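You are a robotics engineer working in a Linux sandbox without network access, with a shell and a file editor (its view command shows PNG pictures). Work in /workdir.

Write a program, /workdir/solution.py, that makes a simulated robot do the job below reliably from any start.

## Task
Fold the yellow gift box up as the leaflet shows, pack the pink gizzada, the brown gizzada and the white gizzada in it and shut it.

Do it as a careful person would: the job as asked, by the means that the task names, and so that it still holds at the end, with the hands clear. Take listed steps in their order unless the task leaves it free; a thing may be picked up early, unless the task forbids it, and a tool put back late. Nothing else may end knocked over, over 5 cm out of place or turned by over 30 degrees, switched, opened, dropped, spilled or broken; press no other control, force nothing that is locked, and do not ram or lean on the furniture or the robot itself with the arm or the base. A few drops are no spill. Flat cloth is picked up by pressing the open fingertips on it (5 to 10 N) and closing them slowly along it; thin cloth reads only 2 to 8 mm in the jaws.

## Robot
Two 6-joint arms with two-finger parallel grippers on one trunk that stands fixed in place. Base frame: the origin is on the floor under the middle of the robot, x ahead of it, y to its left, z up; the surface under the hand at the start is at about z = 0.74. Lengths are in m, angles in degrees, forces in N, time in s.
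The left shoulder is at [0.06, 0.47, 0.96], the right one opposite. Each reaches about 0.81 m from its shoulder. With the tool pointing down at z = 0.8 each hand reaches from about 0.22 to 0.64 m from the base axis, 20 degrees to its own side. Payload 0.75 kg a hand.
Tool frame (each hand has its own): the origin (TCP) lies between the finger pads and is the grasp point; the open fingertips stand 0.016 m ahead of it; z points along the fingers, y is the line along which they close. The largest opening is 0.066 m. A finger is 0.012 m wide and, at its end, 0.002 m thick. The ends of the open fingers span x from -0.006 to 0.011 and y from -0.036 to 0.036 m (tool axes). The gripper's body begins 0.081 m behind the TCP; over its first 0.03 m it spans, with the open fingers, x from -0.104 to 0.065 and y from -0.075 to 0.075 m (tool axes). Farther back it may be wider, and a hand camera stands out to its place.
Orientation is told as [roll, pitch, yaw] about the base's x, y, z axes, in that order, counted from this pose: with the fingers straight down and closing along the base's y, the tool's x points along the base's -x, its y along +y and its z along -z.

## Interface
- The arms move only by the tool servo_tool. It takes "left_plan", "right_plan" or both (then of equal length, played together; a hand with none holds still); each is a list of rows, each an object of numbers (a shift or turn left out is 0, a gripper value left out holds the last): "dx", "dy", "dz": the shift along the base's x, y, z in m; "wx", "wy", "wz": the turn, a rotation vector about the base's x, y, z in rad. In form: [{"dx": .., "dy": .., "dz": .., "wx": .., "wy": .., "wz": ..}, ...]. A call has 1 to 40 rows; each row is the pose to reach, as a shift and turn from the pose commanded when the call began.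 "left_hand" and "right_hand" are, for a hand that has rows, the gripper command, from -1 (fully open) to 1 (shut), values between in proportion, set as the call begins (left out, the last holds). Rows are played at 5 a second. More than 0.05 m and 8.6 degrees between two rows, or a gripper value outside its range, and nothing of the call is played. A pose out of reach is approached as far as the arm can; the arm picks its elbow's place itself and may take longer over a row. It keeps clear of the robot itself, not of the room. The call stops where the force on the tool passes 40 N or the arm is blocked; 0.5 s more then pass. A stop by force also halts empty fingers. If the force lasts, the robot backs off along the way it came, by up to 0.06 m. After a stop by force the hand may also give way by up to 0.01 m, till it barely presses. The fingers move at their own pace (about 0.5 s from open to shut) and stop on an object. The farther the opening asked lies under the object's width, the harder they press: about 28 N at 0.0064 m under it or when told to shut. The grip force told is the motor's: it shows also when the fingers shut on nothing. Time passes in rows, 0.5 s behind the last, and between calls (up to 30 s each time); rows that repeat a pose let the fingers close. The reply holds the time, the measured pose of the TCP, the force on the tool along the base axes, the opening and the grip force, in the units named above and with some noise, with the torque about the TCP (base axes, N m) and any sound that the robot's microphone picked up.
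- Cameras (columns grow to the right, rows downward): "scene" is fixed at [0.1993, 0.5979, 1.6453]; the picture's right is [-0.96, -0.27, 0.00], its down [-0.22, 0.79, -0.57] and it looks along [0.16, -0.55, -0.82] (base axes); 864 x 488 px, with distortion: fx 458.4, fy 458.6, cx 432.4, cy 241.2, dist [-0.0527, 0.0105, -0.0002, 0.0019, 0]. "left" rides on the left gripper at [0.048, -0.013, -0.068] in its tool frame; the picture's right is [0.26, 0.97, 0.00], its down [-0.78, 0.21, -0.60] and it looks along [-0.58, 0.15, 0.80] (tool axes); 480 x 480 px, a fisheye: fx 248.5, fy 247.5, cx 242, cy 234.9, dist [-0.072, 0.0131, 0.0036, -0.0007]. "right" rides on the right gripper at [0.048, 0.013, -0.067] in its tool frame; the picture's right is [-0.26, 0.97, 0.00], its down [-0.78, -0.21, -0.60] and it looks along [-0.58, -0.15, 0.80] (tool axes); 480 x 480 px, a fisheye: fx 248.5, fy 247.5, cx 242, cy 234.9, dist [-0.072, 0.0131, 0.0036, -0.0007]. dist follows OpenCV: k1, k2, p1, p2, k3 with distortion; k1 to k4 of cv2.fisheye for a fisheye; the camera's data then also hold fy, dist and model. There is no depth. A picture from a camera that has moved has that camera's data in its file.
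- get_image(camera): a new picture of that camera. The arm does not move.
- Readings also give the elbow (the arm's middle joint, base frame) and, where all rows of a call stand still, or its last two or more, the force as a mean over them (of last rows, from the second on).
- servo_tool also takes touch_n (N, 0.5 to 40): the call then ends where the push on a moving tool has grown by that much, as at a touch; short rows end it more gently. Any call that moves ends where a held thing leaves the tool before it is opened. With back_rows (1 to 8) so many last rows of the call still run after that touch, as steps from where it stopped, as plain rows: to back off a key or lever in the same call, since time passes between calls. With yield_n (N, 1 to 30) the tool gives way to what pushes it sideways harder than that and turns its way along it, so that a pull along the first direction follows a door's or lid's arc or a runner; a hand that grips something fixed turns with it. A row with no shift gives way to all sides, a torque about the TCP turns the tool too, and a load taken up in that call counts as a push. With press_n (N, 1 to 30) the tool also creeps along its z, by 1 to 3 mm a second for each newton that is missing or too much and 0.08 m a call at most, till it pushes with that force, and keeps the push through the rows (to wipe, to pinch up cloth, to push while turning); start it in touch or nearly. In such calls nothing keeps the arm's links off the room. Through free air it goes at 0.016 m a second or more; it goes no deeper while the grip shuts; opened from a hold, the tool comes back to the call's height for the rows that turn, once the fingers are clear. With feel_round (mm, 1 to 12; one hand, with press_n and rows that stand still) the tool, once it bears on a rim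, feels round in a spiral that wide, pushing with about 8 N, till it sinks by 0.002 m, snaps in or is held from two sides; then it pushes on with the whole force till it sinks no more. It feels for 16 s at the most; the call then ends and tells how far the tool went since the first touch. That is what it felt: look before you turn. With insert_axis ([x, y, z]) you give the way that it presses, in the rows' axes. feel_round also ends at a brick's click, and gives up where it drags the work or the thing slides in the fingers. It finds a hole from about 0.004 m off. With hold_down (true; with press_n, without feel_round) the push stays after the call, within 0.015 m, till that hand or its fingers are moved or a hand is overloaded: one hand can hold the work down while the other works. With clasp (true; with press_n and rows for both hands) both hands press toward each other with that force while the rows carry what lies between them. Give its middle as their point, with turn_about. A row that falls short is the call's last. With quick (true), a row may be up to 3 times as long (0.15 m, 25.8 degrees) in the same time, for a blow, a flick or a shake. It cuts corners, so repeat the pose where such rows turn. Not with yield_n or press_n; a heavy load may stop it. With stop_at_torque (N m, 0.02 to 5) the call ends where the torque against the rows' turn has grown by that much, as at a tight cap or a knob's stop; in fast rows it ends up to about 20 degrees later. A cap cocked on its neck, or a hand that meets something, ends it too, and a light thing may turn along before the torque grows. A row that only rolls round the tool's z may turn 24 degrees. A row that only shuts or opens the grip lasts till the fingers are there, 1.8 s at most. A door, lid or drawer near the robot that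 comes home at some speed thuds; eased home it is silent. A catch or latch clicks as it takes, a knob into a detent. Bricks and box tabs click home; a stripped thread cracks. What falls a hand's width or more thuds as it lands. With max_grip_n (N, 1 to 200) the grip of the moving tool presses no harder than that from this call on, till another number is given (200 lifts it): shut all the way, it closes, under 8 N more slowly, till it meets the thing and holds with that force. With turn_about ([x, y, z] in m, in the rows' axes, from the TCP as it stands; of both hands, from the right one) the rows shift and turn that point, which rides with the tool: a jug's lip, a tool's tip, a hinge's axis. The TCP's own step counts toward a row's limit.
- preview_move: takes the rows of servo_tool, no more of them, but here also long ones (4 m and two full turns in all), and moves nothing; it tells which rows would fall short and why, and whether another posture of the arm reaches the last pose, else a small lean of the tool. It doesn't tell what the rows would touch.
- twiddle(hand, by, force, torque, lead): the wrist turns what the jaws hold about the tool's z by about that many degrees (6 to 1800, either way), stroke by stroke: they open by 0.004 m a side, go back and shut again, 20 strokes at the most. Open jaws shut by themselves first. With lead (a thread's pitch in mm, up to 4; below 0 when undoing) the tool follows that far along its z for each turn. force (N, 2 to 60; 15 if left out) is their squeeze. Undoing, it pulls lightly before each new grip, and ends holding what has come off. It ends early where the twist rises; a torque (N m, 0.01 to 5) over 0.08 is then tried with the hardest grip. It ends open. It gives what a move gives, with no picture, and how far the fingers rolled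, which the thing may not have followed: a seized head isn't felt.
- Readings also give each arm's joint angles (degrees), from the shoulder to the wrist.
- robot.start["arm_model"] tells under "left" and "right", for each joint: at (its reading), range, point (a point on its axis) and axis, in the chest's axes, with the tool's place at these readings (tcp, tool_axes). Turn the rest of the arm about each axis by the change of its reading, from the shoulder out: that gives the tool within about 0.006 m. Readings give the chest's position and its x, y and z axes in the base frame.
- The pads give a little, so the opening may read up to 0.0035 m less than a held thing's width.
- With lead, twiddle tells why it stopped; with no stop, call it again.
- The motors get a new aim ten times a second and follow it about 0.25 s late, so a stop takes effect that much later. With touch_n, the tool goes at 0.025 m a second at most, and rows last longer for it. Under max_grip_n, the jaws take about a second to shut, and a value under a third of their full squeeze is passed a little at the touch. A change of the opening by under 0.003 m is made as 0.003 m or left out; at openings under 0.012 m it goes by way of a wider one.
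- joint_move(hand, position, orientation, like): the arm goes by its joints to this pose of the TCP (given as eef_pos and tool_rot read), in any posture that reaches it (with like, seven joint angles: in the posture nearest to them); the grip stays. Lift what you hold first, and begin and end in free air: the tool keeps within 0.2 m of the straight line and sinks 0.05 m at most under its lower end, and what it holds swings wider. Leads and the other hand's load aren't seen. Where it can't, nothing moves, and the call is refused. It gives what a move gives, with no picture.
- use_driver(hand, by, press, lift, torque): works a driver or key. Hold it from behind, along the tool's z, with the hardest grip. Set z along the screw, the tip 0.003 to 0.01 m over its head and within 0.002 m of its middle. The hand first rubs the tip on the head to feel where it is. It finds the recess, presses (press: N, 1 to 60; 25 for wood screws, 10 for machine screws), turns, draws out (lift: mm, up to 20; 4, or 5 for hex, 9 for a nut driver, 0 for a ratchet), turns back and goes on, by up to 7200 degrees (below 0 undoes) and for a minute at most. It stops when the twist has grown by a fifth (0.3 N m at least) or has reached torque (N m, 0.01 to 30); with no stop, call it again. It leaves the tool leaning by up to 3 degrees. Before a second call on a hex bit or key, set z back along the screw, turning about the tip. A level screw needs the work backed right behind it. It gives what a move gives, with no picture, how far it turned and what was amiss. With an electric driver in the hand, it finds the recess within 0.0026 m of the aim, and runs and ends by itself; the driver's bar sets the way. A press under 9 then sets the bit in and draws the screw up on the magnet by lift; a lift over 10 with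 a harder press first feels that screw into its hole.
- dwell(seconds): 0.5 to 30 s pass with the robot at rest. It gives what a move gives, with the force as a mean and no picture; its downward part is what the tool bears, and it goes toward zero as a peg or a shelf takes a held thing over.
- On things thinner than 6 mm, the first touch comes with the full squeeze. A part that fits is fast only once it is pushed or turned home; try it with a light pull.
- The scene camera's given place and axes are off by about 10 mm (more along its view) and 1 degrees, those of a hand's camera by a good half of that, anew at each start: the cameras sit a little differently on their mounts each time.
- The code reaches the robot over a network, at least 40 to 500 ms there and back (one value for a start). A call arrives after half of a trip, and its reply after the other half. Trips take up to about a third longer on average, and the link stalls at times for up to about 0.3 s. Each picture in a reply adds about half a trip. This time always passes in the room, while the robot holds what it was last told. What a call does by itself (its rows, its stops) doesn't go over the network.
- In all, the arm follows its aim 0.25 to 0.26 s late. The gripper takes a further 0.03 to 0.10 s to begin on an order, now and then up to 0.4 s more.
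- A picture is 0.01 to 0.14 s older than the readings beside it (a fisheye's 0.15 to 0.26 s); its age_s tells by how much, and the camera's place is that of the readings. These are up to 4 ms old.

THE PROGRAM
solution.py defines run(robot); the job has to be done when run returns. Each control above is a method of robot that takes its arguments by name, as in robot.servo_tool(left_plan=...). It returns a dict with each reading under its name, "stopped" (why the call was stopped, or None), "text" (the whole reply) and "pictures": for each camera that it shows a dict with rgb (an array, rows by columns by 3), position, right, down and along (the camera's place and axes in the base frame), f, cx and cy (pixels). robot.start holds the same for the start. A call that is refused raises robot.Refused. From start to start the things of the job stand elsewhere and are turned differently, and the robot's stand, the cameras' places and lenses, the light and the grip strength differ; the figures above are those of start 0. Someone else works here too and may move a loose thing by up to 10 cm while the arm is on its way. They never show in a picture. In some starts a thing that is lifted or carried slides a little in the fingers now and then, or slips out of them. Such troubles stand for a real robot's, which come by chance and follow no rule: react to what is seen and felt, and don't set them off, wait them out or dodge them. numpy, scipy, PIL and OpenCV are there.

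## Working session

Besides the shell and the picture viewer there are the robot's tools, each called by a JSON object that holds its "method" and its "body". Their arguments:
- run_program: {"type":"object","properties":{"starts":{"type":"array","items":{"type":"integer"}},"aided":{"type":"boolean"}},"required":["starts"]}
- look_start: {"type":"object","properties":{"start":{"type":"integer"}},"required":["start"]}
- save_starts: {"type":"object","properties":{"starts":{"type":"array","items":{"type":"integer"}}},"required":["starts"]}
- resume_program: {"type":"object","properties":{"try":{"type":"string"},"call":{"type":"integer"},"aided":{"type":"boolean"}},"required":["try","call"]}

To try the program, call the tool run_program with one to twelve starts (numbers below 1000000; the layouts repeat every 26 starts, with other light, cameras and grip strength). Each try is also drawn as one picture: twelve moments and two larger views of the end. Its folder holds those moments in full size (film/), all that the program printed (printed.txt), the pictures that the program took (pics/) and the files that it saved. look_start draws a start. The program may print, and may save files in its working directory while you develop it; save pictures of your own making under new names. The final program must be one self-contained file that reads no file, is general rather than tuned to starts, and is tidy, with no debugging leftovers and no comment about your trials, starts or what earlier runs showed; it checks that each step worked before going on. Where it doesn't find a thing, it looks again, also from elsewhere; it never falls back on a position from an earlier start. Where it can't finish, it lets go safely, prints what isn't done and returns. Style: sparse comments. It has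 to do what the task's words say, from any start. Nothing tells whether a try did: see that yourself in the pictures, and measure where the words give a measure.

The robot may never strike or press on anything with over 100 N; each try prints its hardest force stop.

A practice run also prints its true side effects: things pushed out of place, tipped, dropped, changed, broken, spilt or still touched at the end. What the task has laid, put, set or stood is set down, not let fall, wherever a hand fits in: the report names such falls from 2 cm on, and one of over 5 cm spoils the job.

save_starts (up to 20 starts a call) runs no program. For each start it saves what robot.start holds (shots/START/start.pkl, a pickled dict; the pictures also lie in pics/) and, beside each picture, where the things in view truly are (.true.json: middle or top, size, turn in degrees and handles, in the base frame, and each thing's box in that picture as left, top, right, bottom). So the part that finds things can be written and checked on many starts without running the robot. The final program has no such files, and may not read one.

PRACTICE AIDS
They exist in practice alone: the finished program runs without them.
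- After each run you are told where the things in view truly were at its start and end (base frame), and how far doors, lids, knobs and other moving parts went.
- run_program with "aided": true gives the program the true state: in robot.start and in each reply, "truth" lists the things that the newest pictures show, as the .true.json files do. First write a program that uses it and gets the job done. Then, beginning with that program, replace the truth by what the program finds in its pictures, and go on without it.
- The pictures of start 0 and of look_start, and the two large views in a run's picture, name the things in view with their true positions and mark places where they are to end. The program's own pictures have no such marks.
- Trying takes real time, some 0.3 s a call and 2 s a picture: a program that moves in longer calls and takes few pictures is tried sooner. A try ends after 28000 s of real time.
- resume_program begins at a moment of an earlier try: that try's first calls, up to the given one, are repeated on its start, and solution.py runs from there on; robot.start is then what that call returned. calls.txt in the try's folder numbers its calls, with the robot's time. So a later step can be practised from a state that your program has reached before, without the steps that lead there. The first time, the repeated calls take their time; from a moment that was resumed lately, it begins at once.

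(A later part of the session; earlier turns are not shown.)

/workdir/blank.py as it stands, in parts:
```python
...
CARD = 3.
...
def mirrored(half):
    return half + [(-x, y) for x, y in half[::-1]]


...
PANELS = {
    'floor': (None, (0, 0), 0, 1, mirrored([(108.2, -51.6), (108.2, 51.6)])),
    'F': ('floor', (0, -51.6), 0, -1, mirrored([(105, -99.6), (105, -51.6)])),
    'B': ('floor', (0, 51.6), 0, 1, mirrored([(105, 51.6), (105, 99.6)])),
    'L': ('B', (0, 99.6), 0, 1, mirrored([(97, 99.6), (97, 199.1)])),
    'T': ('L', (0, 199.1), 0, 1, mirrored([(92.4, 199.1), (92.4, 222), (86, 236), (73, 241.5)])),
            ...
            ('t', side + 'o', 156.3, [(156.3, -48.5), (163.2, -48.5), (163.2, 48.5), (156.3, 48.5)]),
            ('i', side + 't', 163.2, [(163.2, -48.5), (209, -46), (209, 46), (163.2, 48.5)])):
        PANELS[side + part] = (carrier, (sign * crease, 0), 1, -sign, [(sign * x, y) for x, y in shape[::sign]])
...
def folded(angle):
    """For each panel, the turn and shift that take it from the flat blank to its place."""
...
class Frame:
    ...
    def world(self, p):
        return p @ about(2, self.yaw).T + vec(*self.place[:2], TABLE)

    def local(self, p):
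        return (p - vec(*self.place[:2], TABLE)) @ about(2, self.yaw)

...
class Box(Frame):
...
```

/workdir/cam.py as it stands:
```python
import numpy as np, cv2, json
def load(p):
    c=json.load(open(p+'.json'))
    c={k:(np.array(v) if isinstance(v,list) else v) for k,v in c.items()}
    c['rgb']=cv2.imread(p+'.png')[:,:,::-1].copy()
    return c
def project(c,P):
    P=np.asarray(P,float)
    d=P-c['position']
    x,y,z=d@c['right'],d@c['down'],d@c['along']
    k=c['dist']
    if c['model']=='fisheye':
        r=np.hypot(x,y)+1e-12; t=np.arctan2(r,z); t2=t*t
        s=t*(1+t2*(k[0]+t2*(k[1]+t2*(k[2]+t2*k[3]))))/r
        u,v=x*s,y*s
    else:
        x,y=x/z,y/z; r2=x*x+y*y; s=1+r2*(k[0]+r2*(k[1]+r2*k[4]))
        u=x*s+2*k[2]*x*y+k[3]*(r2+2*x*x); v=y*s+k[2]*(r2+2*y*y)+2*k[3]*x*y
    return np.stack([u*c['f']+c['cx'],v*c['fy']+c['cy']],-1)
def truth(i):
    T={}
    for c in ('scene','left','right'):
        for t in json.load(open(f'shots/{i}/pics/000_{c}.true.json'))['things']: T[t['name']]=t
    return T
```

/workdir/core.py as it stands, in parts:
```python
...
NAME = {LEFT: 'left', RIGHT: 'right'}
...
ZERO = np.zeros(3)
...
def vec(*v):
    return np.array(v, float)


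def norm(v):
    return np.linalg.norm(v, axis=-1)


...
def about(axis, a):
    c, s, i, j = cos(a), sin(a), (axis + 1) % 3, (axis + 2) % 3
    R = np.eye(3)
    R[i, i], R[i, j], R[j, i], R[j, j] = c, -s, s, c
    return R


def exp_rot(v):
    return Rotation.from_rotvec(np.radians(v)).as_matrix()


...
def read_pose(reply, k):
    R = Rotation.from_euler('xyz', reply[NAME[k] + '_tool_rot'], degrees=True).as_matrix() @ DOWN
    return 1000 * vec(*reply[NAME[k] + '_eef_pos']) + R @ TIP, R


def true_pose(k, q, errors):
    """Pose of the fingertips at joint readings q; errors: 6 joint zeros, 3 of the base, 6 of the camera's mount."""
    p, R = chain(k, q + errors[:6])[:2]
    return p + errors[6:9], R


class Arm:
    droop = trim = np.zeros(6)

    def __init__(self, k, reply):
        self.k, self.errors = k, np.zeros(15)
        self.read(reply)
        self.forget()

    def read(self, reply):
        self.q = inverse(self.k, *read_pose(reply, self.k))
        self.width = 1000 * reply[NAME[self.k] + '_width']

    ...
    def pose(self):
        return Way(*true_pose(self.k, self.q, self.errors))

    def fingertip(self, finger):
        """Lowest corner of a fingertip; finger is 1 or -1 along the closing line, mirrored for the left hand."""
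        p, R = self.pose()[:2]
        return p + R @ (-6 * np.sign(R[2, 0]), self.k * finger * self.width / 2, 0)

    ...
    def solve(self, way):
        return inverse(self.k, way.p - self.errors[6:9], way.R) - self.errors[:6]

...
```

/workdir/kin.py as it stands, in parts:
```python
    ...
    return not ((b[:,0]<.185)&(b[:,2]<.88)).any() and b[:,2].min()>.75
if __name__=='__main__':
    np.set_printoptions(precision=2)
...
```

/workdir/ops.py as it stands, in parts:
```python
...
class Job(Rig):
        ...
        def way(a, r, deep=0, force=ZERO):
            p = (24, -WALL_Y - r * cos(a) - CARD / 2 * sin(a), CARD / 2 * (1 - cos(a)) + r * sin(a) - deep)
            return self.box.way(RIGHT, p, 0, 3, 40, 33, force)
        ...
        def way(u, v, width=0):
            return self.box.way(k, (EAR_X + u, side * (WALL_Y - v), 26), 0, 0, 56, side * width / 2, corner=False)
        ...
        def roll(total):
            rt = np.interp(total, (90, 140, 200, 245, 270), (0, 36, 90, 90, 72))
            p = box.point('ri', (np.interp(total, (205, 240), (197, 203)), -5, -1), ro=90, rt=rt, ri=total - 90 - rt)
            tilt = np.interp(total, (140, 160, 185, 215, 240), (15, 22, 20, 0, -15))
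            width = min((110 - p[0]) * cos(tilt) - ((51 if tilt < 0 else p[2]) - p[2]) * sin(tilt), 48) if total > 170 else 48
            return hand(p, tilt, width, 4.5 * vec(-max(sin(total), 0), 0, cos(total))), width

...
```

View /workdir/m.png

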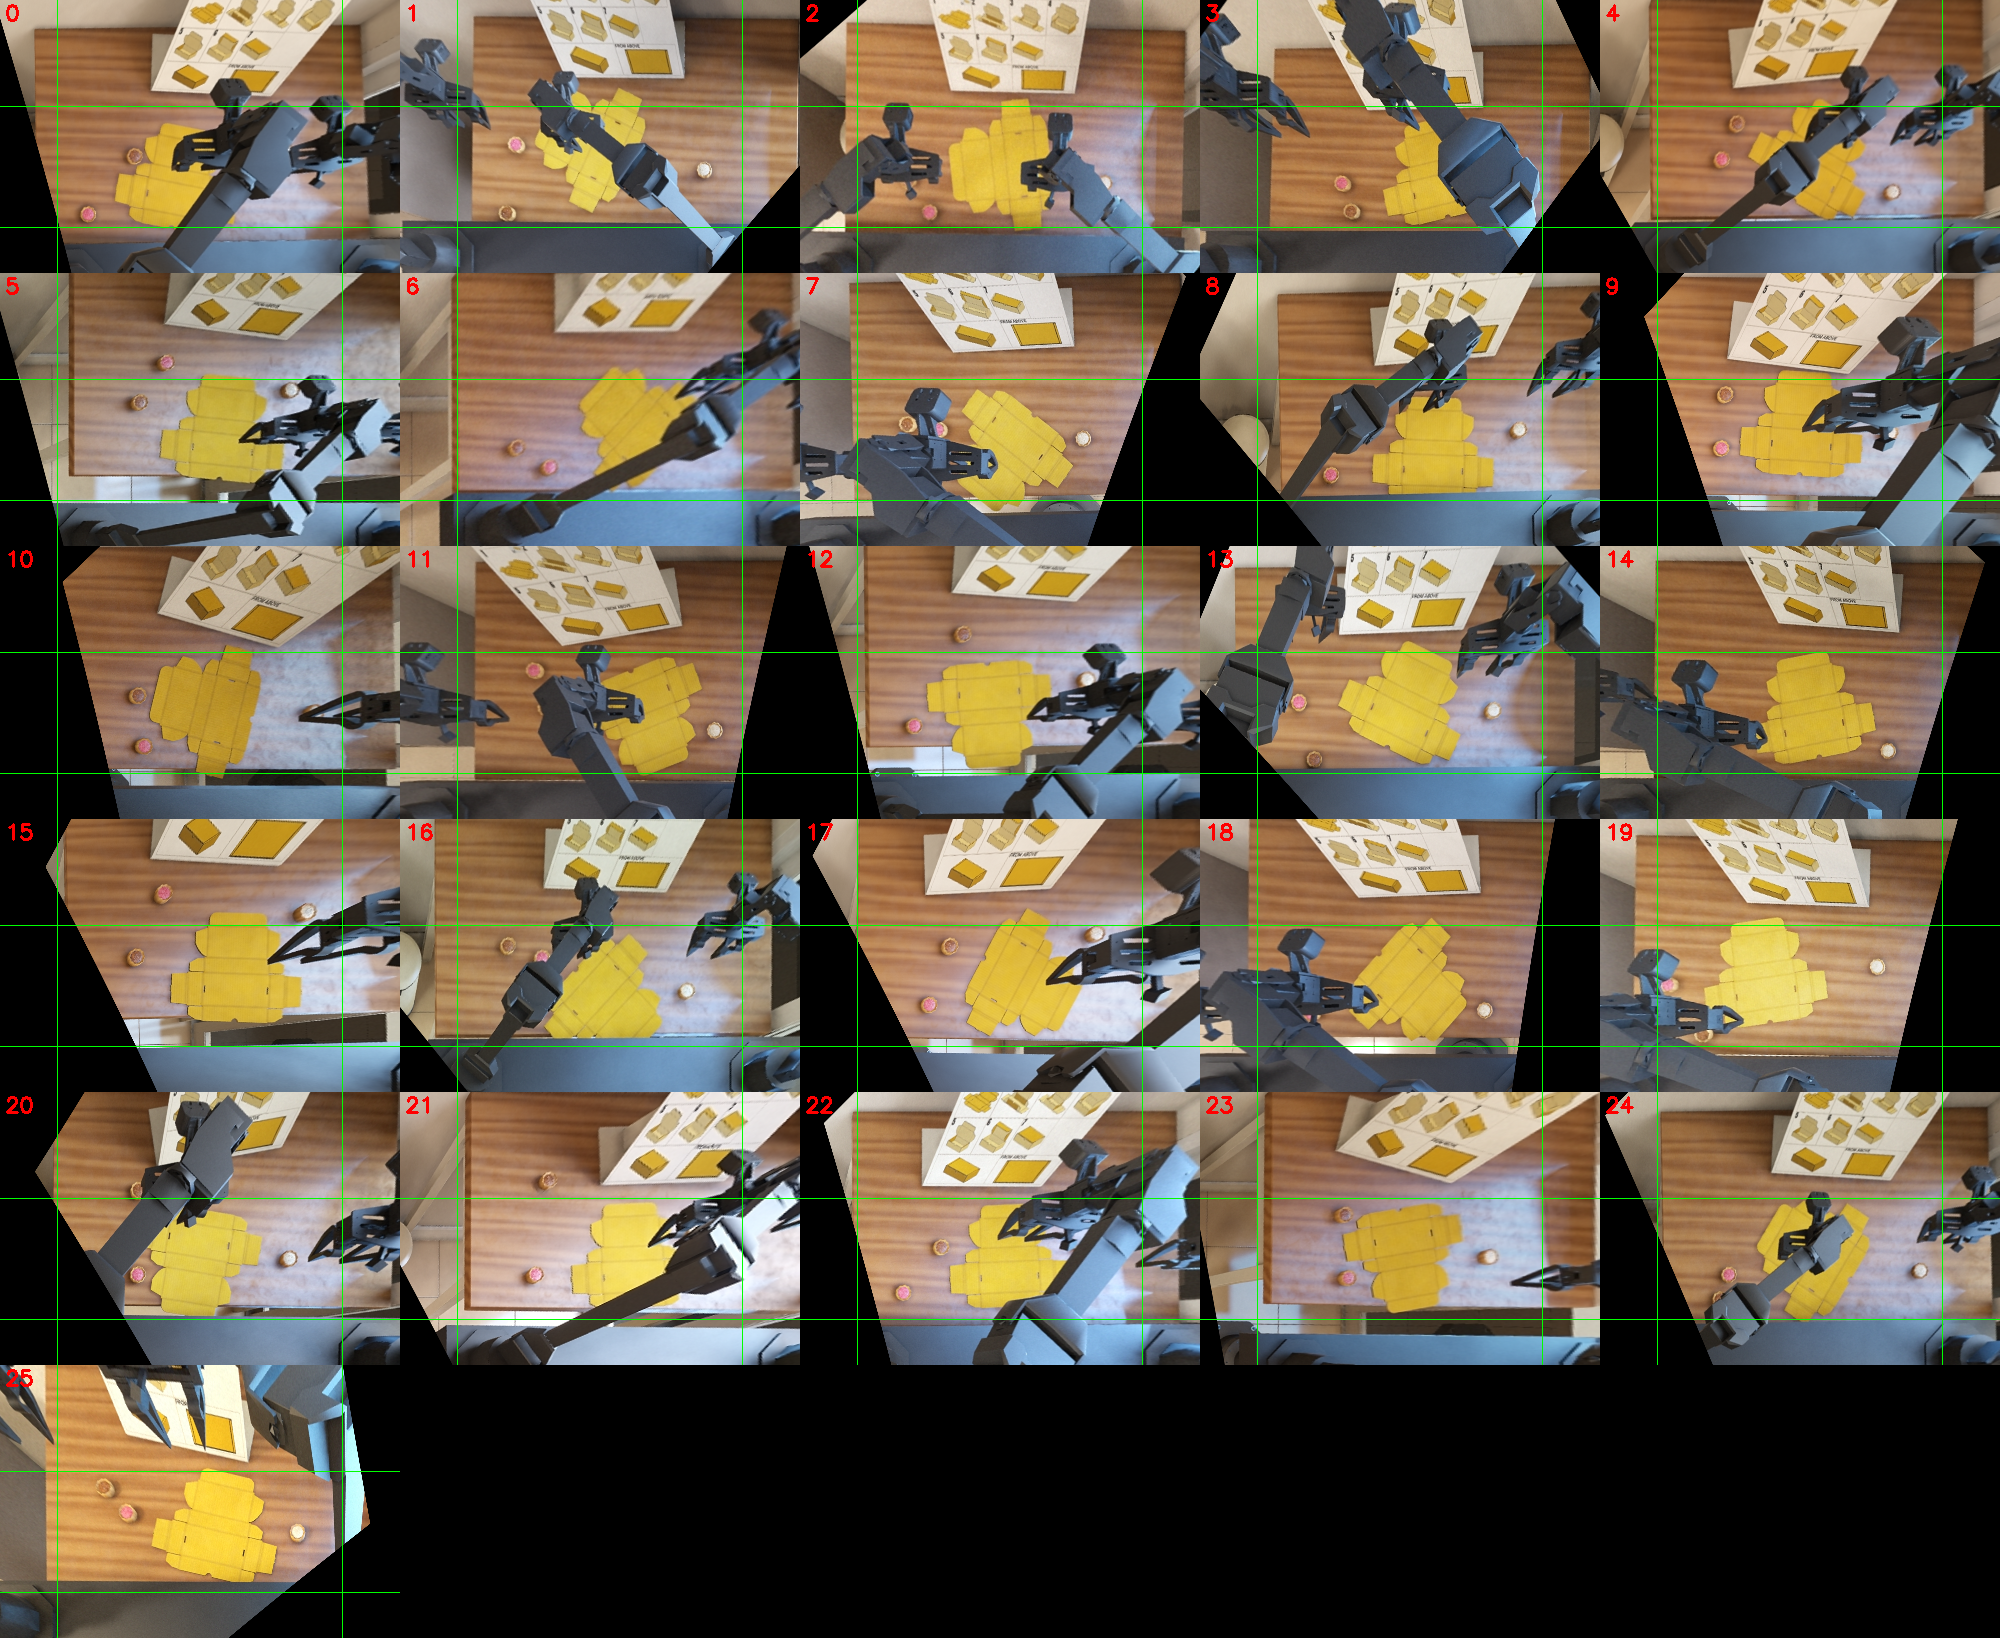

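```bash
cd /workdir && python3 - <<'E'
import cam,pickle,numpy as np
for i in range(26):
    s=pickle.load(open(f'shots/{i}/start.pkl','rb'));T=cam.truth(i)
    am=s['arm_model']
    if i==0: print(s.keys());print(am['left'] if len(str(am['left']))<1500 else str(am['left'])[:1500]);print({k:(v.shape if hasattr(v,'shape') and v.size>9 else v) for k,v in s['pictures']['left'].items()})
    j=lambda h:(am[h]['joints'] if 'joints' in am[h] else am[h])[0]['point']
    print(i,T['yellow gift box']['foot_top_z'],T['yellow gift box']['size'],s.get('chest position',s.get('chest_position')),j('left'),j('right'),s['left_eef_pos'],s['right_eef_pos'],s['pictures']['scene']['rgb'].shape[:2],s['pictures']['left']['rgb'].shape[:2],s['pictures']['left']['model'][:4],s['pictures']['scene']['model'][:4])
E
```

```text
dict_keys(['stopped', 'text', 't', 'left_eef_pos', 'left_tool_rot', 'left_force', 'left_ft_torque', 'left_width', 'left_finger_force', 'left_joint angles', 'left_elbow', 'right_eef_pos', 'right_tool_rot', 'right_force', 'right_ft_torque', 'right_width', 'right_finger_force', 'right_joint angles', 'right_elbow', 'chest position', 'chest axes', 'pictures', 'arm_model'])
{'at': [39.53, 3.42, 0.0, 83.96, 0.11, 93.87, 39.28], 'range': [[-175.0, 175.0], [-104.0, 70.0], [0.0, 0.0], [2.0, 178.0], [-175.0, 175.0], [-105.0, 126.0], [-175.0, 175.0]], 'point': [[0.06, 0.47, -0.048], [0.06, 0.47, 0.0], [0.06, 0.47, 0.0], [0.1197, 0.4208, 0.2959], [0.2738, 0.2936, 0.305], [0.3508, 0.23, 0.3096], [0.3489, 0.2313, 0.2049]], 'axis': [[0.0, 0.0, -1.0], [0.6365, 0.7713, 0.0], [0.0, 0.0, 0.0], [0.6365, 0.7713, 0.0], [-0.7705, 0.6359, -0.0456], [0.6366, 0.7712, -0.0019], [0.0181, -0.0124, 0.9998]], 'slides': [False, False, False, False, False, False, False], 'tcp': [0.3473, 0.2325, 0.1099], 'tool_axes':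 [[-0.9998, 0.0036, 0.0174], [0.0038, 0.9999, 0.0124], [-0.0173, 0.0124, -0.9998]]}
{'position': array([0.3005, 0.2191, 1.1383]), 'right': array([-0.2522,  0.9675,  0.0161]), 'down': array([0.7863, 0.1952, 0.5861]), 'along': array([ 0.564 ,  0.1605, -0.81  ]), 'f': 248.5, 'cx': 242.0, 'cy': 234.9, 'fy': 247.5, 'dist': array([-0.072 ,  0.0131,  0.0036, -0.0007]), 'model': 'fisheye', 'age_s': 0.223, 'rgb': (480, 480, 3)}Traceback (most recent call last):
  File "<stdin>", line 7, in <module>
  File "<stdin>", line 6, in <lambda>
KeyError: 0
```

```bash
cd /workdir && python3 - <<'E'
import cam,pickle,numpy as np
from core import *
np.set_printoptions(precision=1,suppress=True,linewidth=200)
for i in range(26):
    s=pickle.load(open(f'shots/{i}/start.pkl','rb'));T=cam.truth(i)
    am=s['arm_model'];o=''
    for k in NAME:
        p,R=read_pose(s,k);c=s['pictures'][NAME[k]];o+=f" {R.T@(c['position']*1000-p)} {c['f']:.0f}"
    print(i,T['yellow gift box']['foot_top_z'],T['yellow gift box']['size'],s['chest position'],am['left']['point'][1],am['right']['point'][1],o,s['pictures']['scene']['rgb'].shape[:2],s['pictures']['scene']['model'][:4])
E
```

```text
0 [0.74, 0.743] [0.216, 0.103, 0.003] [0.0, -0.0, 0.9599] [0.06, 0.47, 0.0] [0.06, -0.47, 0.0]  [ 45.5 -12.8 -83.6] 248 [ 45.   12.  -81.8] 248 (488, 864) radi
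1 [0.74, 0.743] [0.216, 0.103, 0.003] [0.0, 0.0001, 0.9601] [0.06, 0.47, 0.0] [0.06, -0.47, 0.0]  [ 44.7 -12.2 -83.4] 248 [ 46.3  13.2 -82.9] 248 (488, 864) radi
2 [0.74, 0.743] [0.216, 0.103, 0.003] [-0.0, -0.0001, 0.96] [0.06, 0.47, 0.0] [0.06, -0.47, 0.0]  [ 45.  -12.4 -83.7] 248 [ 46.2  13.3 -82.5] 248 (488, 864) radi
3 [0.74, 0.743] [0.216, 0.103, 0.003] [-0.0, 0.0001, 0.96] [0.06, 0.47, 0.0] [0.06, -0.47, 0.0]  [ 44.7 -12.3 -83.6] 248 [ 45.9  12.3 -83. ] 248 (488, 864) radi
4 [0.74, 0.743] [0.216, 0.103, 0.003] [0.0, 0.0001, 0.9599] [0.06, 0.47, 0.0] [0.06, -0.47, 0.0]  [ 44.4 -12.6 -83.8] 248 [ 45.9  13.4 -82.8] 248 (488, 864) radi
5 [0.74, 0.743] [0.216, 0.103, 0.003] [-0.0001, 0.0001, 0.96] [0.06, 0.47, 0.0] [0.06, -0.47, 0.0]  [ 45.  -12.3 -84. ] 248 [ 45.1  11.4 -82.9] 248 (488, 864) radi
6 [0.74, 0.743] [0.216, 0.103, 0.003] [-0.0002, 0.0, 0.96] [0.06, 0.47, 0.0] [0.06, -0.47, 0.0]  [ 44.7 -12.8 -83.6] 248 [ 45.2  13.6 -82.7] 248 (488, 864) radi
7 [0.74, 0.743] [0.216, 0.103, 0.003] [0.0001, -0.0002, 0.9599] [0.06, 0.47, 0.0] [0.06, -0.47, 0.0]  [ 44.6 -12.8 -83.8] 248 [ 44.9  13.7 -82.6] 248 (488, 864) radi
8 [0.74, 0.743] [0.216, 0.103, 0.003] [-0.0001, -0.0001, 0.9602] [0.06, 0.47, 0.0] [0.06, -0.47, 0.0]  [ 45.  -12.9 -83.6] 248 [ 43.9  12.6 -82.9] 248 (488, 864) radi
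9 [0.74, 0.743] [0.216, 0.103, 0.003] [0.0001, -0.0001, 0.9602] [0.06, 0.47, 0.0] [0.06, -0.47, 0.0]  [ 45.  -12.8 -83.5] 248 [ 44.5  13.4 -82.6] 248 (488, 864) radi
10 [0.74, 0.743] [0.216, 0.103, 0.003] [0.0001, 0.0, 0.96] [0.06, 0.47, 0.0] [0.06, -0.47, 0.0]  [ 45.4 -13.2 -83.9] 248 [ 44.   12.3 -83.2] 248 (488, 864) radi
11 [0.74, 0.743] [0.216, 0.103, 0.003] [0.0001, -0.0001, 0.96] [0.06, 0.47, 0.0] [0.06, -0.47, 0.0]  [ 44.5 -12.1 -83.7] 248 [ 46.2  12.7 -82.5] 248 (488, 864) radi
12 [0.74, 0.743] [0.216, 0.103, 0.003] [-0.0001, -0.0, 0.96] [0.06, 0.47, 0.0] [0.06, -0.47, 0.0]  [ 44.7 -12.4 -83.6] 248 [ 46.   12.9 -82.7] 248 (488, 864) radi
13 [0.74, 0.743] [0.216, 0.103, 0.003] [0.0, 0.0, 0.96] [0.06, 0.47, 0.0] [0.06, -0.47, 0.0]  [ 45.  -12.9 -83.5] 248 [ 44.6  13.6 -83. ] 248 (488, 864) radi
14 [0.74, 0.743] [0.216, 0.103, 0.003] [0.0, 0.0001, 0.9602] [0.06, 0.47, 0.0] [0.06, -0.47, 0.0]  [ 44.8 -12.3 -83.5] 248 [ 46.   12.3 -82.7] 248 (488, 864) radi
15 [0.74, 0.743] [0.216, 0.103, 0.003] [0.0001, -0.0001, 0.9599] [0.06, 0.47, 0.0] [0.06, -0.47, 0.0]  [ 45.5 -12.3 -83.1] 248 [ 46.   12.7 -83.2] 248 (488, 864) radi
16 [0.74, 0.743] [0.216, 0.103, 0.003] [0.0, 0.0001, 0.9599] [0.06, 0.47, 0.0] [0.06, -0.47, 0.0]  [ 44.9 -13.  -83.5] 248 [ 44.4  13.4 -83. ] 248 (488, 864) radi
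17 [0.74, 0.743] [0.216, 0.103, 0.003] [0.0001, -0.0001, 0.9598] [0.06, 0.47, 0.0] [0.06, -0.47, 0.0]  [ 45.3 -13.1 -83.6] 248 [ 43.6  12.7 -82.8] 248 (488, 864) radi
18 [0.74, 0.743] [0.216, 0.103, 0.003] [0.0, 0.0001, 0.9599] [0.06, 0.47, 0.0] [0.06, -0.47, 0.0]  [ 44.7 -12.4 -83.6] 248 [ 45.8  13.2 -83. ] 248 (488, 864) radi
19 [0.74, 0.743] [0.216, 0.103, 0.003] [0.0002, -0.0001, 0.9601] [0.06, 0.47, 0.0] [0.06, -0.47, 0.0]  [ 44.6 -12.9 -83.6] 248 [ 44.8  13.8 -82.8] 248 (488, 864) radi
20 [0.74, 0.743] [0.216, 0.103, 0.003] [0.0001, 0.0, 0.96] [0.06, 0.47, 0.0] [0.06, -0.47, 0.0]  [ 44.7 -12.6 -83.6] 248 [ 45.9  12.6 -83. ] 248 (488, 864) radi
21 [0.74, 0.743] [0.216, 0.103, 0.003] [0.0001, 0.0, 0.96] [0.06, 0.47, 0.0] [0.06, -0.47, 0.0]  [ 45.6 -12.5 -83.8] 248 [ 44.4  11.8 -82.7] 248 (488, 864) radi
22 [0.74, 0.743] [0.216, 0.103, 0.003] [0.0, 0.0, 0.96] [0.06, 0.47, 0.0] [0.06, -0.47, 0.0]  [ 45.5 -13.2 -83.5] 248 [ 43.3  12.3 -82.6] 248 (488, 864) radi
23 [0.74, 0.743] [0.216, 0.103, 0.003] [0.0002, 0.0001, 0.96] [0.06, 0.47, 0.0] [0.06, -0.47, 0.0]  [ 45.  -13.3 -83.6] 248 [ 44.4  13.4 -82.7] 248 (488, 864) radi
24 [0.74, 0.743] [0.216, 0.103, 0.003] [0.0001, 0.0, 0.9598] [0.06, 0.47, 0.0] [0.06, -0.47, 0.0]  [ 44.5 -13.  -83.5] 248 [ 45.4  14.1 -82.6] 248 (488, 864) radi
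25 [0.74, 0.743] [0.216, 0.103, 0.003] [-0.0, -0.0002, 0.96] [0.06, 0.47, 0.0] [0.06, -0.47, 0.0]  [ 44.3 -12.8 -83.6] 248 [ 45.7  13.3 -83. ] 248 (488, 864) radi
```

```bash
cd /workdir && python3 - <<'E'
import cam,cv2,numpy as np
rows=[]
H=[]
import glob
files=[f'shots/{i}/pics/000_{c}' for i in range(26) for c in ('left','right','scene')]
for f in files:
    c=cam.load(f);a=cv2.GaussianBlur(c['rgb'].astype(np.float32),(0,0),1.);R,G,B=a.transpose(2,0,1)
    m=(R>40)&(R>B)
    h=np.histogram2d((G/(R+1))[m],(B/(G+1))[m],bins=80,range=((.4,1.1),(0,1.1)))[0]
    im=cv2.applyColorMap(np.uint8(np.clip(np.log1p(h)*32,0,255)),cv2.COLORMAP_JET);im=cv2.resize(im,(130,130))
    cv2.line(im,(int(130*.5/1.1),0),(int(130*.5/1.1),130),(255,255,255));cv2.line(im,(0,int(130*.3/.7)),(130,int(130*.3/.7)),(255,255,255))
    cv2.putText(im,f.split('/')[1]+f.split('_')[-1][0],(2,12),0,.45,(255,255,255));H.append(im)
cv2.imwrite('m.png',np.vstack([np.hstack(H[i:i+12]+[H[0]*0]*(12-len(H[i:i+12]))) for i in range(0,78,12)]))
E
```

```text
(no output)
```

View /workdir/m.png

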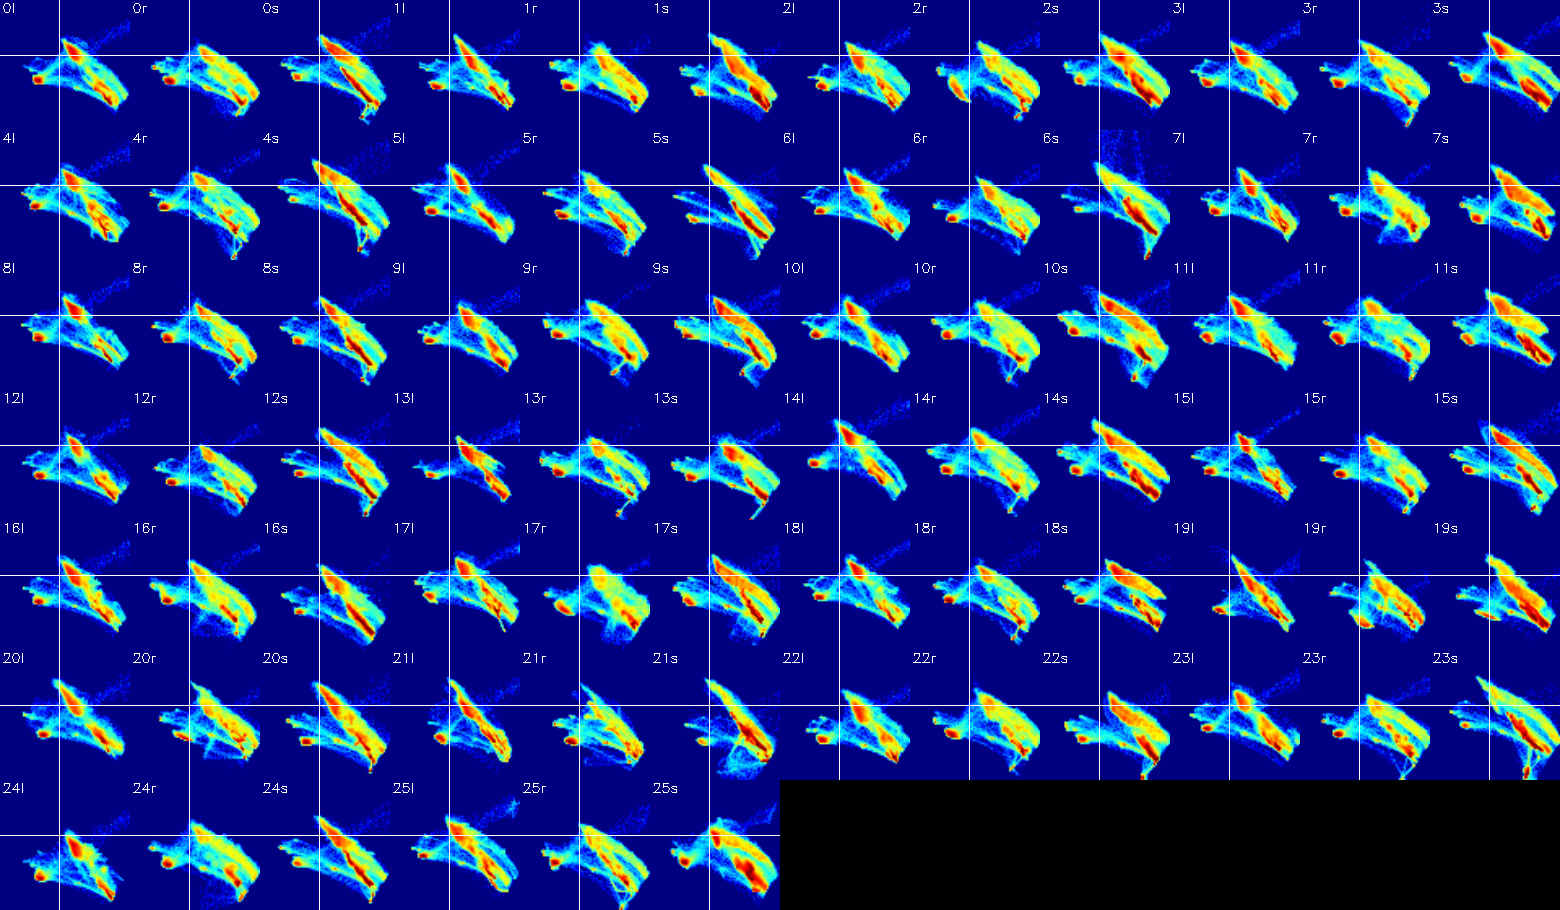

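```bash
cd /workdir && cp ops.py old/ops4.py && cp core.py old/core4.py && python3 - <<'E'
s=open('blank.py').read()
s=s.replace("mirrored([(105, -99.6), (105, -51.6)])","mirrored([(4, -91), (10, -99.6), (105, -99.6), (105, -51.6)])")
s=s.replace("(209, -46), (209, 46), (163.2, 48.5)]","(209, -46), (209, -9), (212, -9), (212, 9), (209, 9), (209, 46), (163.2, 48.5)]")
open('blank.py','w').write(s)
s=open('core.py').read()
s=s.replace('''        self.k, self.errors = k, np.zeros(15)
        self.read(reply)
''','''        self.k, self.errors = k, np.zeros(15)
        self.lens = read_pose(reply, k)[1].T @ picture_axes(reply['pictures'][NAME[k]])
        self.read(reply)
''')
s=s.replace('''class Arm:''','''def picture_axes(picture):
    return Rotation.from_matrix(np.column_stack([picture[axis] for axis in ('right', 'down', 'along')])).as_matrix()


class Arm:''')
s=s.replace('''    def fingertip(self''','''    def camera(self, q, errors):
        p, R = true_pose(self.k, q, errors)
        return p + R @ (vec(44.8, 12.8 * self.k, -83.2) + errors[9:12]), R @ exp_rot(errors[12:]) @ self.lens

    def fingertip(self''')
open('core.py','w').write(s)
E
cat > sight.py <<'E'
from blank import *

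# ---------------------------------------------------------------- pictures


def along_outline(corners, step):
    """Points along a closed outline, with the direction in which it runs there."""
    points, directions = [], []
    for a, b in zip(corners, np.roll(corners, -1, 0)):
        n = max(round(norm(b - a) / step), 1)
        points += [a + (b - a) * (i + .5) / n for i in range(n)]
        directions += [(b - a) / norm(b - a)] * n
    return np.array(points), np.array(directions)


OUTLINES = [along_outline(np.array([(x, y, CARD / 2) for x, y in panel[4]]), 4) for panel in PANELS.values()]
RIM, RIM_DIRECTION = map(np.concatenate, zip(*OUTLINES))
RIM_PANEL = np.repeat(range(len(PANELS)), [len(points) for points, _ in OUTLINES])
RIM_SPLITS = np.flatnonzero(np.diff(RIM_PANEL)) + 1
FINGER = np.array([(x * s, y, z) for s in (-1, 1) for x, y, z in
                   ((8, -2, 2), (8, 4, 2), (22, -2, -40), (22, 22, -40), (31, 0, -60), (31, 28, -60), (28, 0, -97), (28, 30, -97))])


def gripper_balls(way, width):
    """Centres and radii of balls that cover a gripper."""
    balls = [(0, s * (width / 2 + y), z, r) for s in (-1, 1) for y, z, r in ((3, -10, 10), (8, -30, 17), (13, -55, 27), (15, -80, 27))]
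    balls += [(-5, y, -107, 29) for y in (-55, -20, 20, 55)] + [(44, y, -97, 21) for y in (-12, 12)]
    balls += [(-84, 0, -128, 35), (-50, 0, -135, 25), (0, 0, -140, 40), (0, 0, -180, 45), (0, 0, -220, 45)]
    balls = np.array(balls, float)
    return balls[:, :3] @ way.R.T + way.p, balls[:, 3]


def sample(image, pixels):
    flat = pixels.reshape(-1, pixels.shape[-2], 2).astype(np.float32)
    return cv2.remap(image, flat, None, cv2.INTER_LINEAR).reshape(pixels.shape[:-1] + image.shape[2:])


def shifted(camera, by):
    return camera[0] + by[:3], exp_rot(by[3:]) @ camera[1]


class View:
    """A picture of a hand's camera. Its evidence is 1 on card, -1 on the background and 0 where the robot may hide either."""

    def __init__(self, picture, arms, k):
        self.k, self.q, self.picture = k, arms[k].q, picture
        self.camera = arms[k].camera(self.q, arms[k].errors)
        self.rgb = cv2.GaussianBlur(picture['rgb'].astype(np.float32), (0, 0), .7)
        red, green, blue = np.moveaxis(self.rgb, 2, 0)
        self.yellow = green - .16 * red - .84 * blue
        card = (self.yellow > .2 * red + 2) & (red > 1.4 * blue) & (red > 55)
        self.open = self.unhidden(arms)
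        self.evidence = np.where(card, 1, -1. * ((red > 95) & (red > .85 * blue))).astype(np.float32) * self.open

    def unhidden(self, arms):
        mask = np.zeros(self.yellow.shape, np.uint8)
        cv2.circle(mask, (round(self.picture['cx']), round(self.picture['cy'])), 245, 1, -1)
        cv2.rectangle(mask, (0, 0), (mask.shape[1] - 1, mask.shape[0] - 1), 0, 3)
        p, R = arms[self.k].pose()[:2]
        for side in (-1, 1):
            corners = (FINGER + (0, arms[self.k].width / 2, 0)) * (1, side, 1) @ R.T + p
            points = np.linspace(corners[:, None], corners[None], 5).reshape(-1, 3)
            cv2.fillConvexPoly(mask, cv2.convexHull(self.project(points).astype(np.int32)), 0)
        return mask

    def project(self, points, camera=None):
        p, R = camera or self.camera
        x, y, z = np.moveaxis((points - p) @ R, -1, 0)
        r, lens = np.hypot(x, y) + 1e-9, self.picture
        t = np.minimum(np.arctan2(r, z), 1.5)
        scale = t * np.polyval([*lens['dist'][::-1], 1], t * t) / r
        return np.stack([x * scale * lens['f'] + lens['cx'], y * scale * lens['fy'] + lens['cy']], -1)

    def rim(self, box):
        """The outlines of the panels' faces that are turned to the camera, on the flat blank."""
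        eye = box.local(self.camera[0])
        faces = [np.sign((eye - t) @ R[:, 2] - CARD / 2) for R, t in folded(box.angle).values()]
        return RIM + np.outer(np.array(faces)[RIM_PANEL], (0, 0, CARD / 2))

    def silhouette(self, pixels):
        mask = np.zeros(self.yellow.shape, np.uint8)
        for outline in np.split(np.round(pixels * 8).astype(np.int32), RIM_SPLITS):
            cv2.fillPoly(mask, [outline], 1, shift=3)
        return mask

    def cover(self, box):
        return self.silhouette(self.project(placed(box, RIM, RIM_PANEL)))

    def score(self, box):
        return cv2.sumElems(self.evidence * self.cover(box))[0]

    def edges(self, box, reach, camera=None):
        """Pairs points on the box's silhouette with the edges of card that lie within reach (pixels) of them."""
        rim = self.rim(box)
        pixels = self.project(placed(box, rim, RIM_PANEL), camera)
        run = self.project(placed(box, rim + RIM_DIRECTION, RIM_PANEL), camera) - pixels
        normal = run[:, ::-1] * (1, -1) / (norm(run)[:, None] + 1e-9)
        mask = cv2.morphologyEx(self.silhouette(pixels), cv2.MORPH_CLOSE, np.ones((3, 3))).astype(np.float32)
        sides = sample(mask, pixels[:, None] + normal[:, None] * vec(-4, -2, 2, 4)[:, None])
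        outward = sides @ vec(.5, .5, -.5, -.5)
        index = np.flatnonzero((abs(outward) > .85) & (norm(run) > .15))
        pixels, normal = pixels[index], normal[index] * np.sign(outward[index])[:, None]
        if not len(index):
            return Edges(rim[index], index, pixels, normal)
        steps = np.arange(-reach - 4, reach + 4.1, .5)
        line = pixels[:, None] + normal[:, None] * steps[:, None]
        yellow, evidence = sample(self.yellow, line), sample(self.evidence, line)
        at = np.arange(8, len(steps) - 8)
        drop = lambda i: np.take_along_axis(yellow, i - 2, 1) - np.take_along_axis(yellow, i + 2, 1)
        strength = drop(at[None]) * (evidence[:, at - 4] > .6) * (evidence[:, at + 8] < -.6)
        best = at[strength.argmax(1)][:, None]
        before, peak, after = (drop(best + i)[:, 0] for i in (-1, 0, 1))
        found = (strength.max(1) > 8) & (peak >= np.maximum(before, after))
        offset = steps[best[:, 0]] + .25 * (after - before) / (2 * peak - before - after + 1e-6)
        return Edges(rim[index][found], RIM_PANEL[index][found], (pixels + normal * offset[:, None])[found], normal[found])

    def misfit(self, box, edges, camera=None):
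        return ((self.project(placed(box, edges.points, edges.panel), camera) - edges.pixels) * edges.normal).sum(1)


Edges = namedtuple('Edges', 'points panel pixels normal')


def placed(box, points, panel):
    turns, shifts = map(np.array, zip(*folded(box.angle).values()))
    return box.world(np.einsum('nij,nj->ni', turns[panel], points) + shifts[panel])


def changed(box, place=ZERO, **angles):
    other = Box()
    other.place, other.angle = box.place + place, {**box.angle, **angles}
    return other


def climb(views, box, steps):
    """Shifts and turns the box till it covers the card in the pictures best."""
    best = sum(view.score(box) for view in views)
    moves = np.r_[np.eye(3), -np.eye(3)] * (1, 1, .4)
    for step in steps:
        while True:
            trials = [changed(box, step * move) for move in moves]
            scores = [sum(view.score(trial) for view in views) for trial in trials]
            if max(scores) <= best:
                break
            best, box = max(scores), trials[np.argmax(scores)]
    return best, box


def search(views, box):
    """Finds the box wherever it stands on the table."""
    starts = []
    for x, y, yaw in np.mgrid[300:560:80, -160:161:80, -180:180:30].reshape(3, -1).T:
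        trial = changed(box, vec(x, y, yaw) - box.place)
        starts.append((sum(view.score(trial) for view in views), trial))
    starts.sort(key=lambda start: -start[0])
    return max((climb(views, trial, (24, 12, 6)) for _, trial in starts[:12]), key=lambda found: found[0])[1]


def agreement(views, box):
    """The share of the pixels on and around the box's silhouette that are as they should be."""
    right = wrong = 0
    for view in views:
        cover = view.cover(box)
        sign = view.evidence * (2. * cover - 1)
        near = cv2.dilate(cover, np.ones((25, 25))) - cv2.erode(cover, np.ones((25, 25))) > 0
        right, wrong = right + (sign[near] > 0).sum(), wrong + (sign[near] < 0).sum()
    return right / (right + wrong + 1)


def robustly(residuals, x, count, scale):
    """Least squares in which the first count residuals may be outliers; gives the solution and its information."""
    for _ in range(4):
        r = residuals(x)
        J = np.column_stack([(residuals(x + step) - r) / .01 for step in .01 * np.eye(len(x))])
        weight = np.ones(len(r))
        weight[:count] = .2 / scale ** 2 / (1 + (r[:count] / scale) ** 2)
        information = J.T * weight @ J
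        x = x - np.linalg.solve(information, J.T @ (weight * r))
    return x, information


def fit_camera(view, box):
    """Where the camera truly was as seen from the flat blank, with the covariance of that; None if it can't be told."""
    box = climb([view], box, (12, 6, 3))[1]
    x = np.zeros(6)
    for reach in (20, 14, 9, 5, 3, 2):
        edges = view.edges(box, reach, shifted(view.camera, x))
        if len(edges.panel) < 60:
            return None
        residuals = lambda x: np.r_[view.misfit(box, edges, shifted(view.camera, x)), x / (20, 20, 20, 5, 5, 5)]
        x, information = robustly(residuals, x, len(edges.panel), max(reach / 4, .6))
    if (abs(residuals(x)[:-6]) < 1).mean() < .75:
        return None
    p, R = shifted(view.camera, x)
    turn = np.kron(np.eye(2), about(2, -box.yaw))
    return box.local(p), about(2, -box.yaw) @ R, turn @ np.linalg.inv(information) @ turn.T
E
cat > t1.py <<'E'
import pickle,time,cam
from sight import *
np.set_printoptions(precision=1,suppress=True,linewidth=200)
def overlay(v,box,camera=None,edges=None,z=1):
    im=v.picture['rgb'][:,:,::-1].copy();im[v.evidence==0]=im[v.evidence==0]//2+np.uint8([60,0,0])
    im=cv2.resize(im,None,fx=z,fy=z,interpolation=cv2.INTER_CUBIC)
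    for o in np.split(v.project(placed(box,v.rim(box),RIM_PANEL),camera),RIM_SPLITS): cv2.polylines(im,[np.int32(((o+.5)*z-.5)*8)],True,(0,0,255),1,cv2.LINE_AA,3)
    if edges is not None:
        for p in edges.pixels: cv2.circle(im,tuple(np.int32((p+.5)*z)),1,(0,255,0),-1)
    return im
def grid(ims,n): 
    ims=ims+[ims[0]*0]*(-len(ims)%n);cv2.imwrite('m.png',np.vstack([np.hstack(ims[i:i+n]) for i in range(0,len(ims),n)]))
if __name__=='__main__':
  ims=[]
  for i in range(0,26,2):
    s=pickle.load(open(f'shots/{i}/start.pkl','rb'));arms={k:Arm(k,s) for k in NAME};b=cam.truth(i)['yellow gift box']
    V=[View(s['pictures'][NAME[k]],arms,k) for k in NAME];t=time.time()
    box=search(V,Box());t=time.time()-t
    print(i,box.place-[b['centre'][0]*1000,b['centre'][1]*1000,b['yaw']],round(t,1),round(agreement(V,box),2),end=' ')
    for v in V:
        f=fit_camera(v,box);c=None
        if f: c=(box.world(f[0]),about(2,box.yaw)@f[1]);print(np.sqrt(np.diag(f[2]))*10,end='')
        else: print('none',end=' ')
        if len(ims)<12: ims.append(overlay(v,box,c,v.edges(box,2,c)))
    print()
  grid(ims,4)
E
python3 t1.py
```

```text
0 [ 7.  -1.  -2.2] 1.1 0.92 [29.1 42.6 16.8  5.9  3.7  1.2][15.6 16.4  6.8  2.5  2.3  0.9]
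2 [ 9.  -6.   1.4] 0.9 0.9 [38.8 19.8 17.9  3.   5.2  2. ][25.7 22.2 16.3  3.1  3.4  1.1]
4 [ 2.  -2.   0.2] 1.0 0.93 [31.9 42.3 32.9  7.8  3.9  1.7][20.1 14.8  9.6  2.3  2.9  1.1]
6 [-3.  0.  3.] 1.1 0.89 [26.  27.7 15.5  3.7  4.   1.5][31.7 28.1 17.1  4.2  3.6  1.4]
8 [-9.  -3.  -0.6] 0.9 0.85 [21.6 53.5 13.9  9.7  4.   1.4][23.6 24.2 11.2  3.7  3.3  1. ]
10 [-16.    0.   -0.6] 0.9 0.87 [23.2 22.8 11.8  3.2  3.4  1.3][28.1 24.3 15.1  3.6  3.5  1.2]
12 [-3.  12.  -0.6] 1.0 0.86 [28.7 20.8 12.7  3.3  3.9  1.3][23.5 20.3 12.4  3.   3.1  1.2]
14 [-15. -26.   1.] 1.0 0.9 [26.2 72.7 22.7 10.7  4.3  2.1][35.8 15.3 10.8  2.2  4.1  1.3]
16 [   7.     7.  -354.4] 1.0 0.87 [52.7 72.2 31.1 12.3  8.7  1.9][20.7 20.3  8.2  3.   2.8  1.2]
18 [-5.  11.   2.4] 0.9 0.86 [22.8 28.4 13.6  4.2  3.7  1.4][21.2 22.3  8.9  3.1  2.5  1.1]
20 [  4.  -10.    3.2] 1.0 0.91 [27.5 56.8 25.1  8.7  3.9  1.8][27.5 23.2 14.7  3.3  3.7  1.3]
22 [ 19.  -27.    2.8] 1.0 0.89 [31.5 64.7 19.5 10.   5.1  1.9][19.6 15.2 10.4  2.5  2.7  1. ]
24 [-2.   4.   4.2] 1.0 0.85 [25.4 28.  16.2  4.7  4.6  1.6][39.6 21.3 15.6  3.4  4.8  1.6]
```

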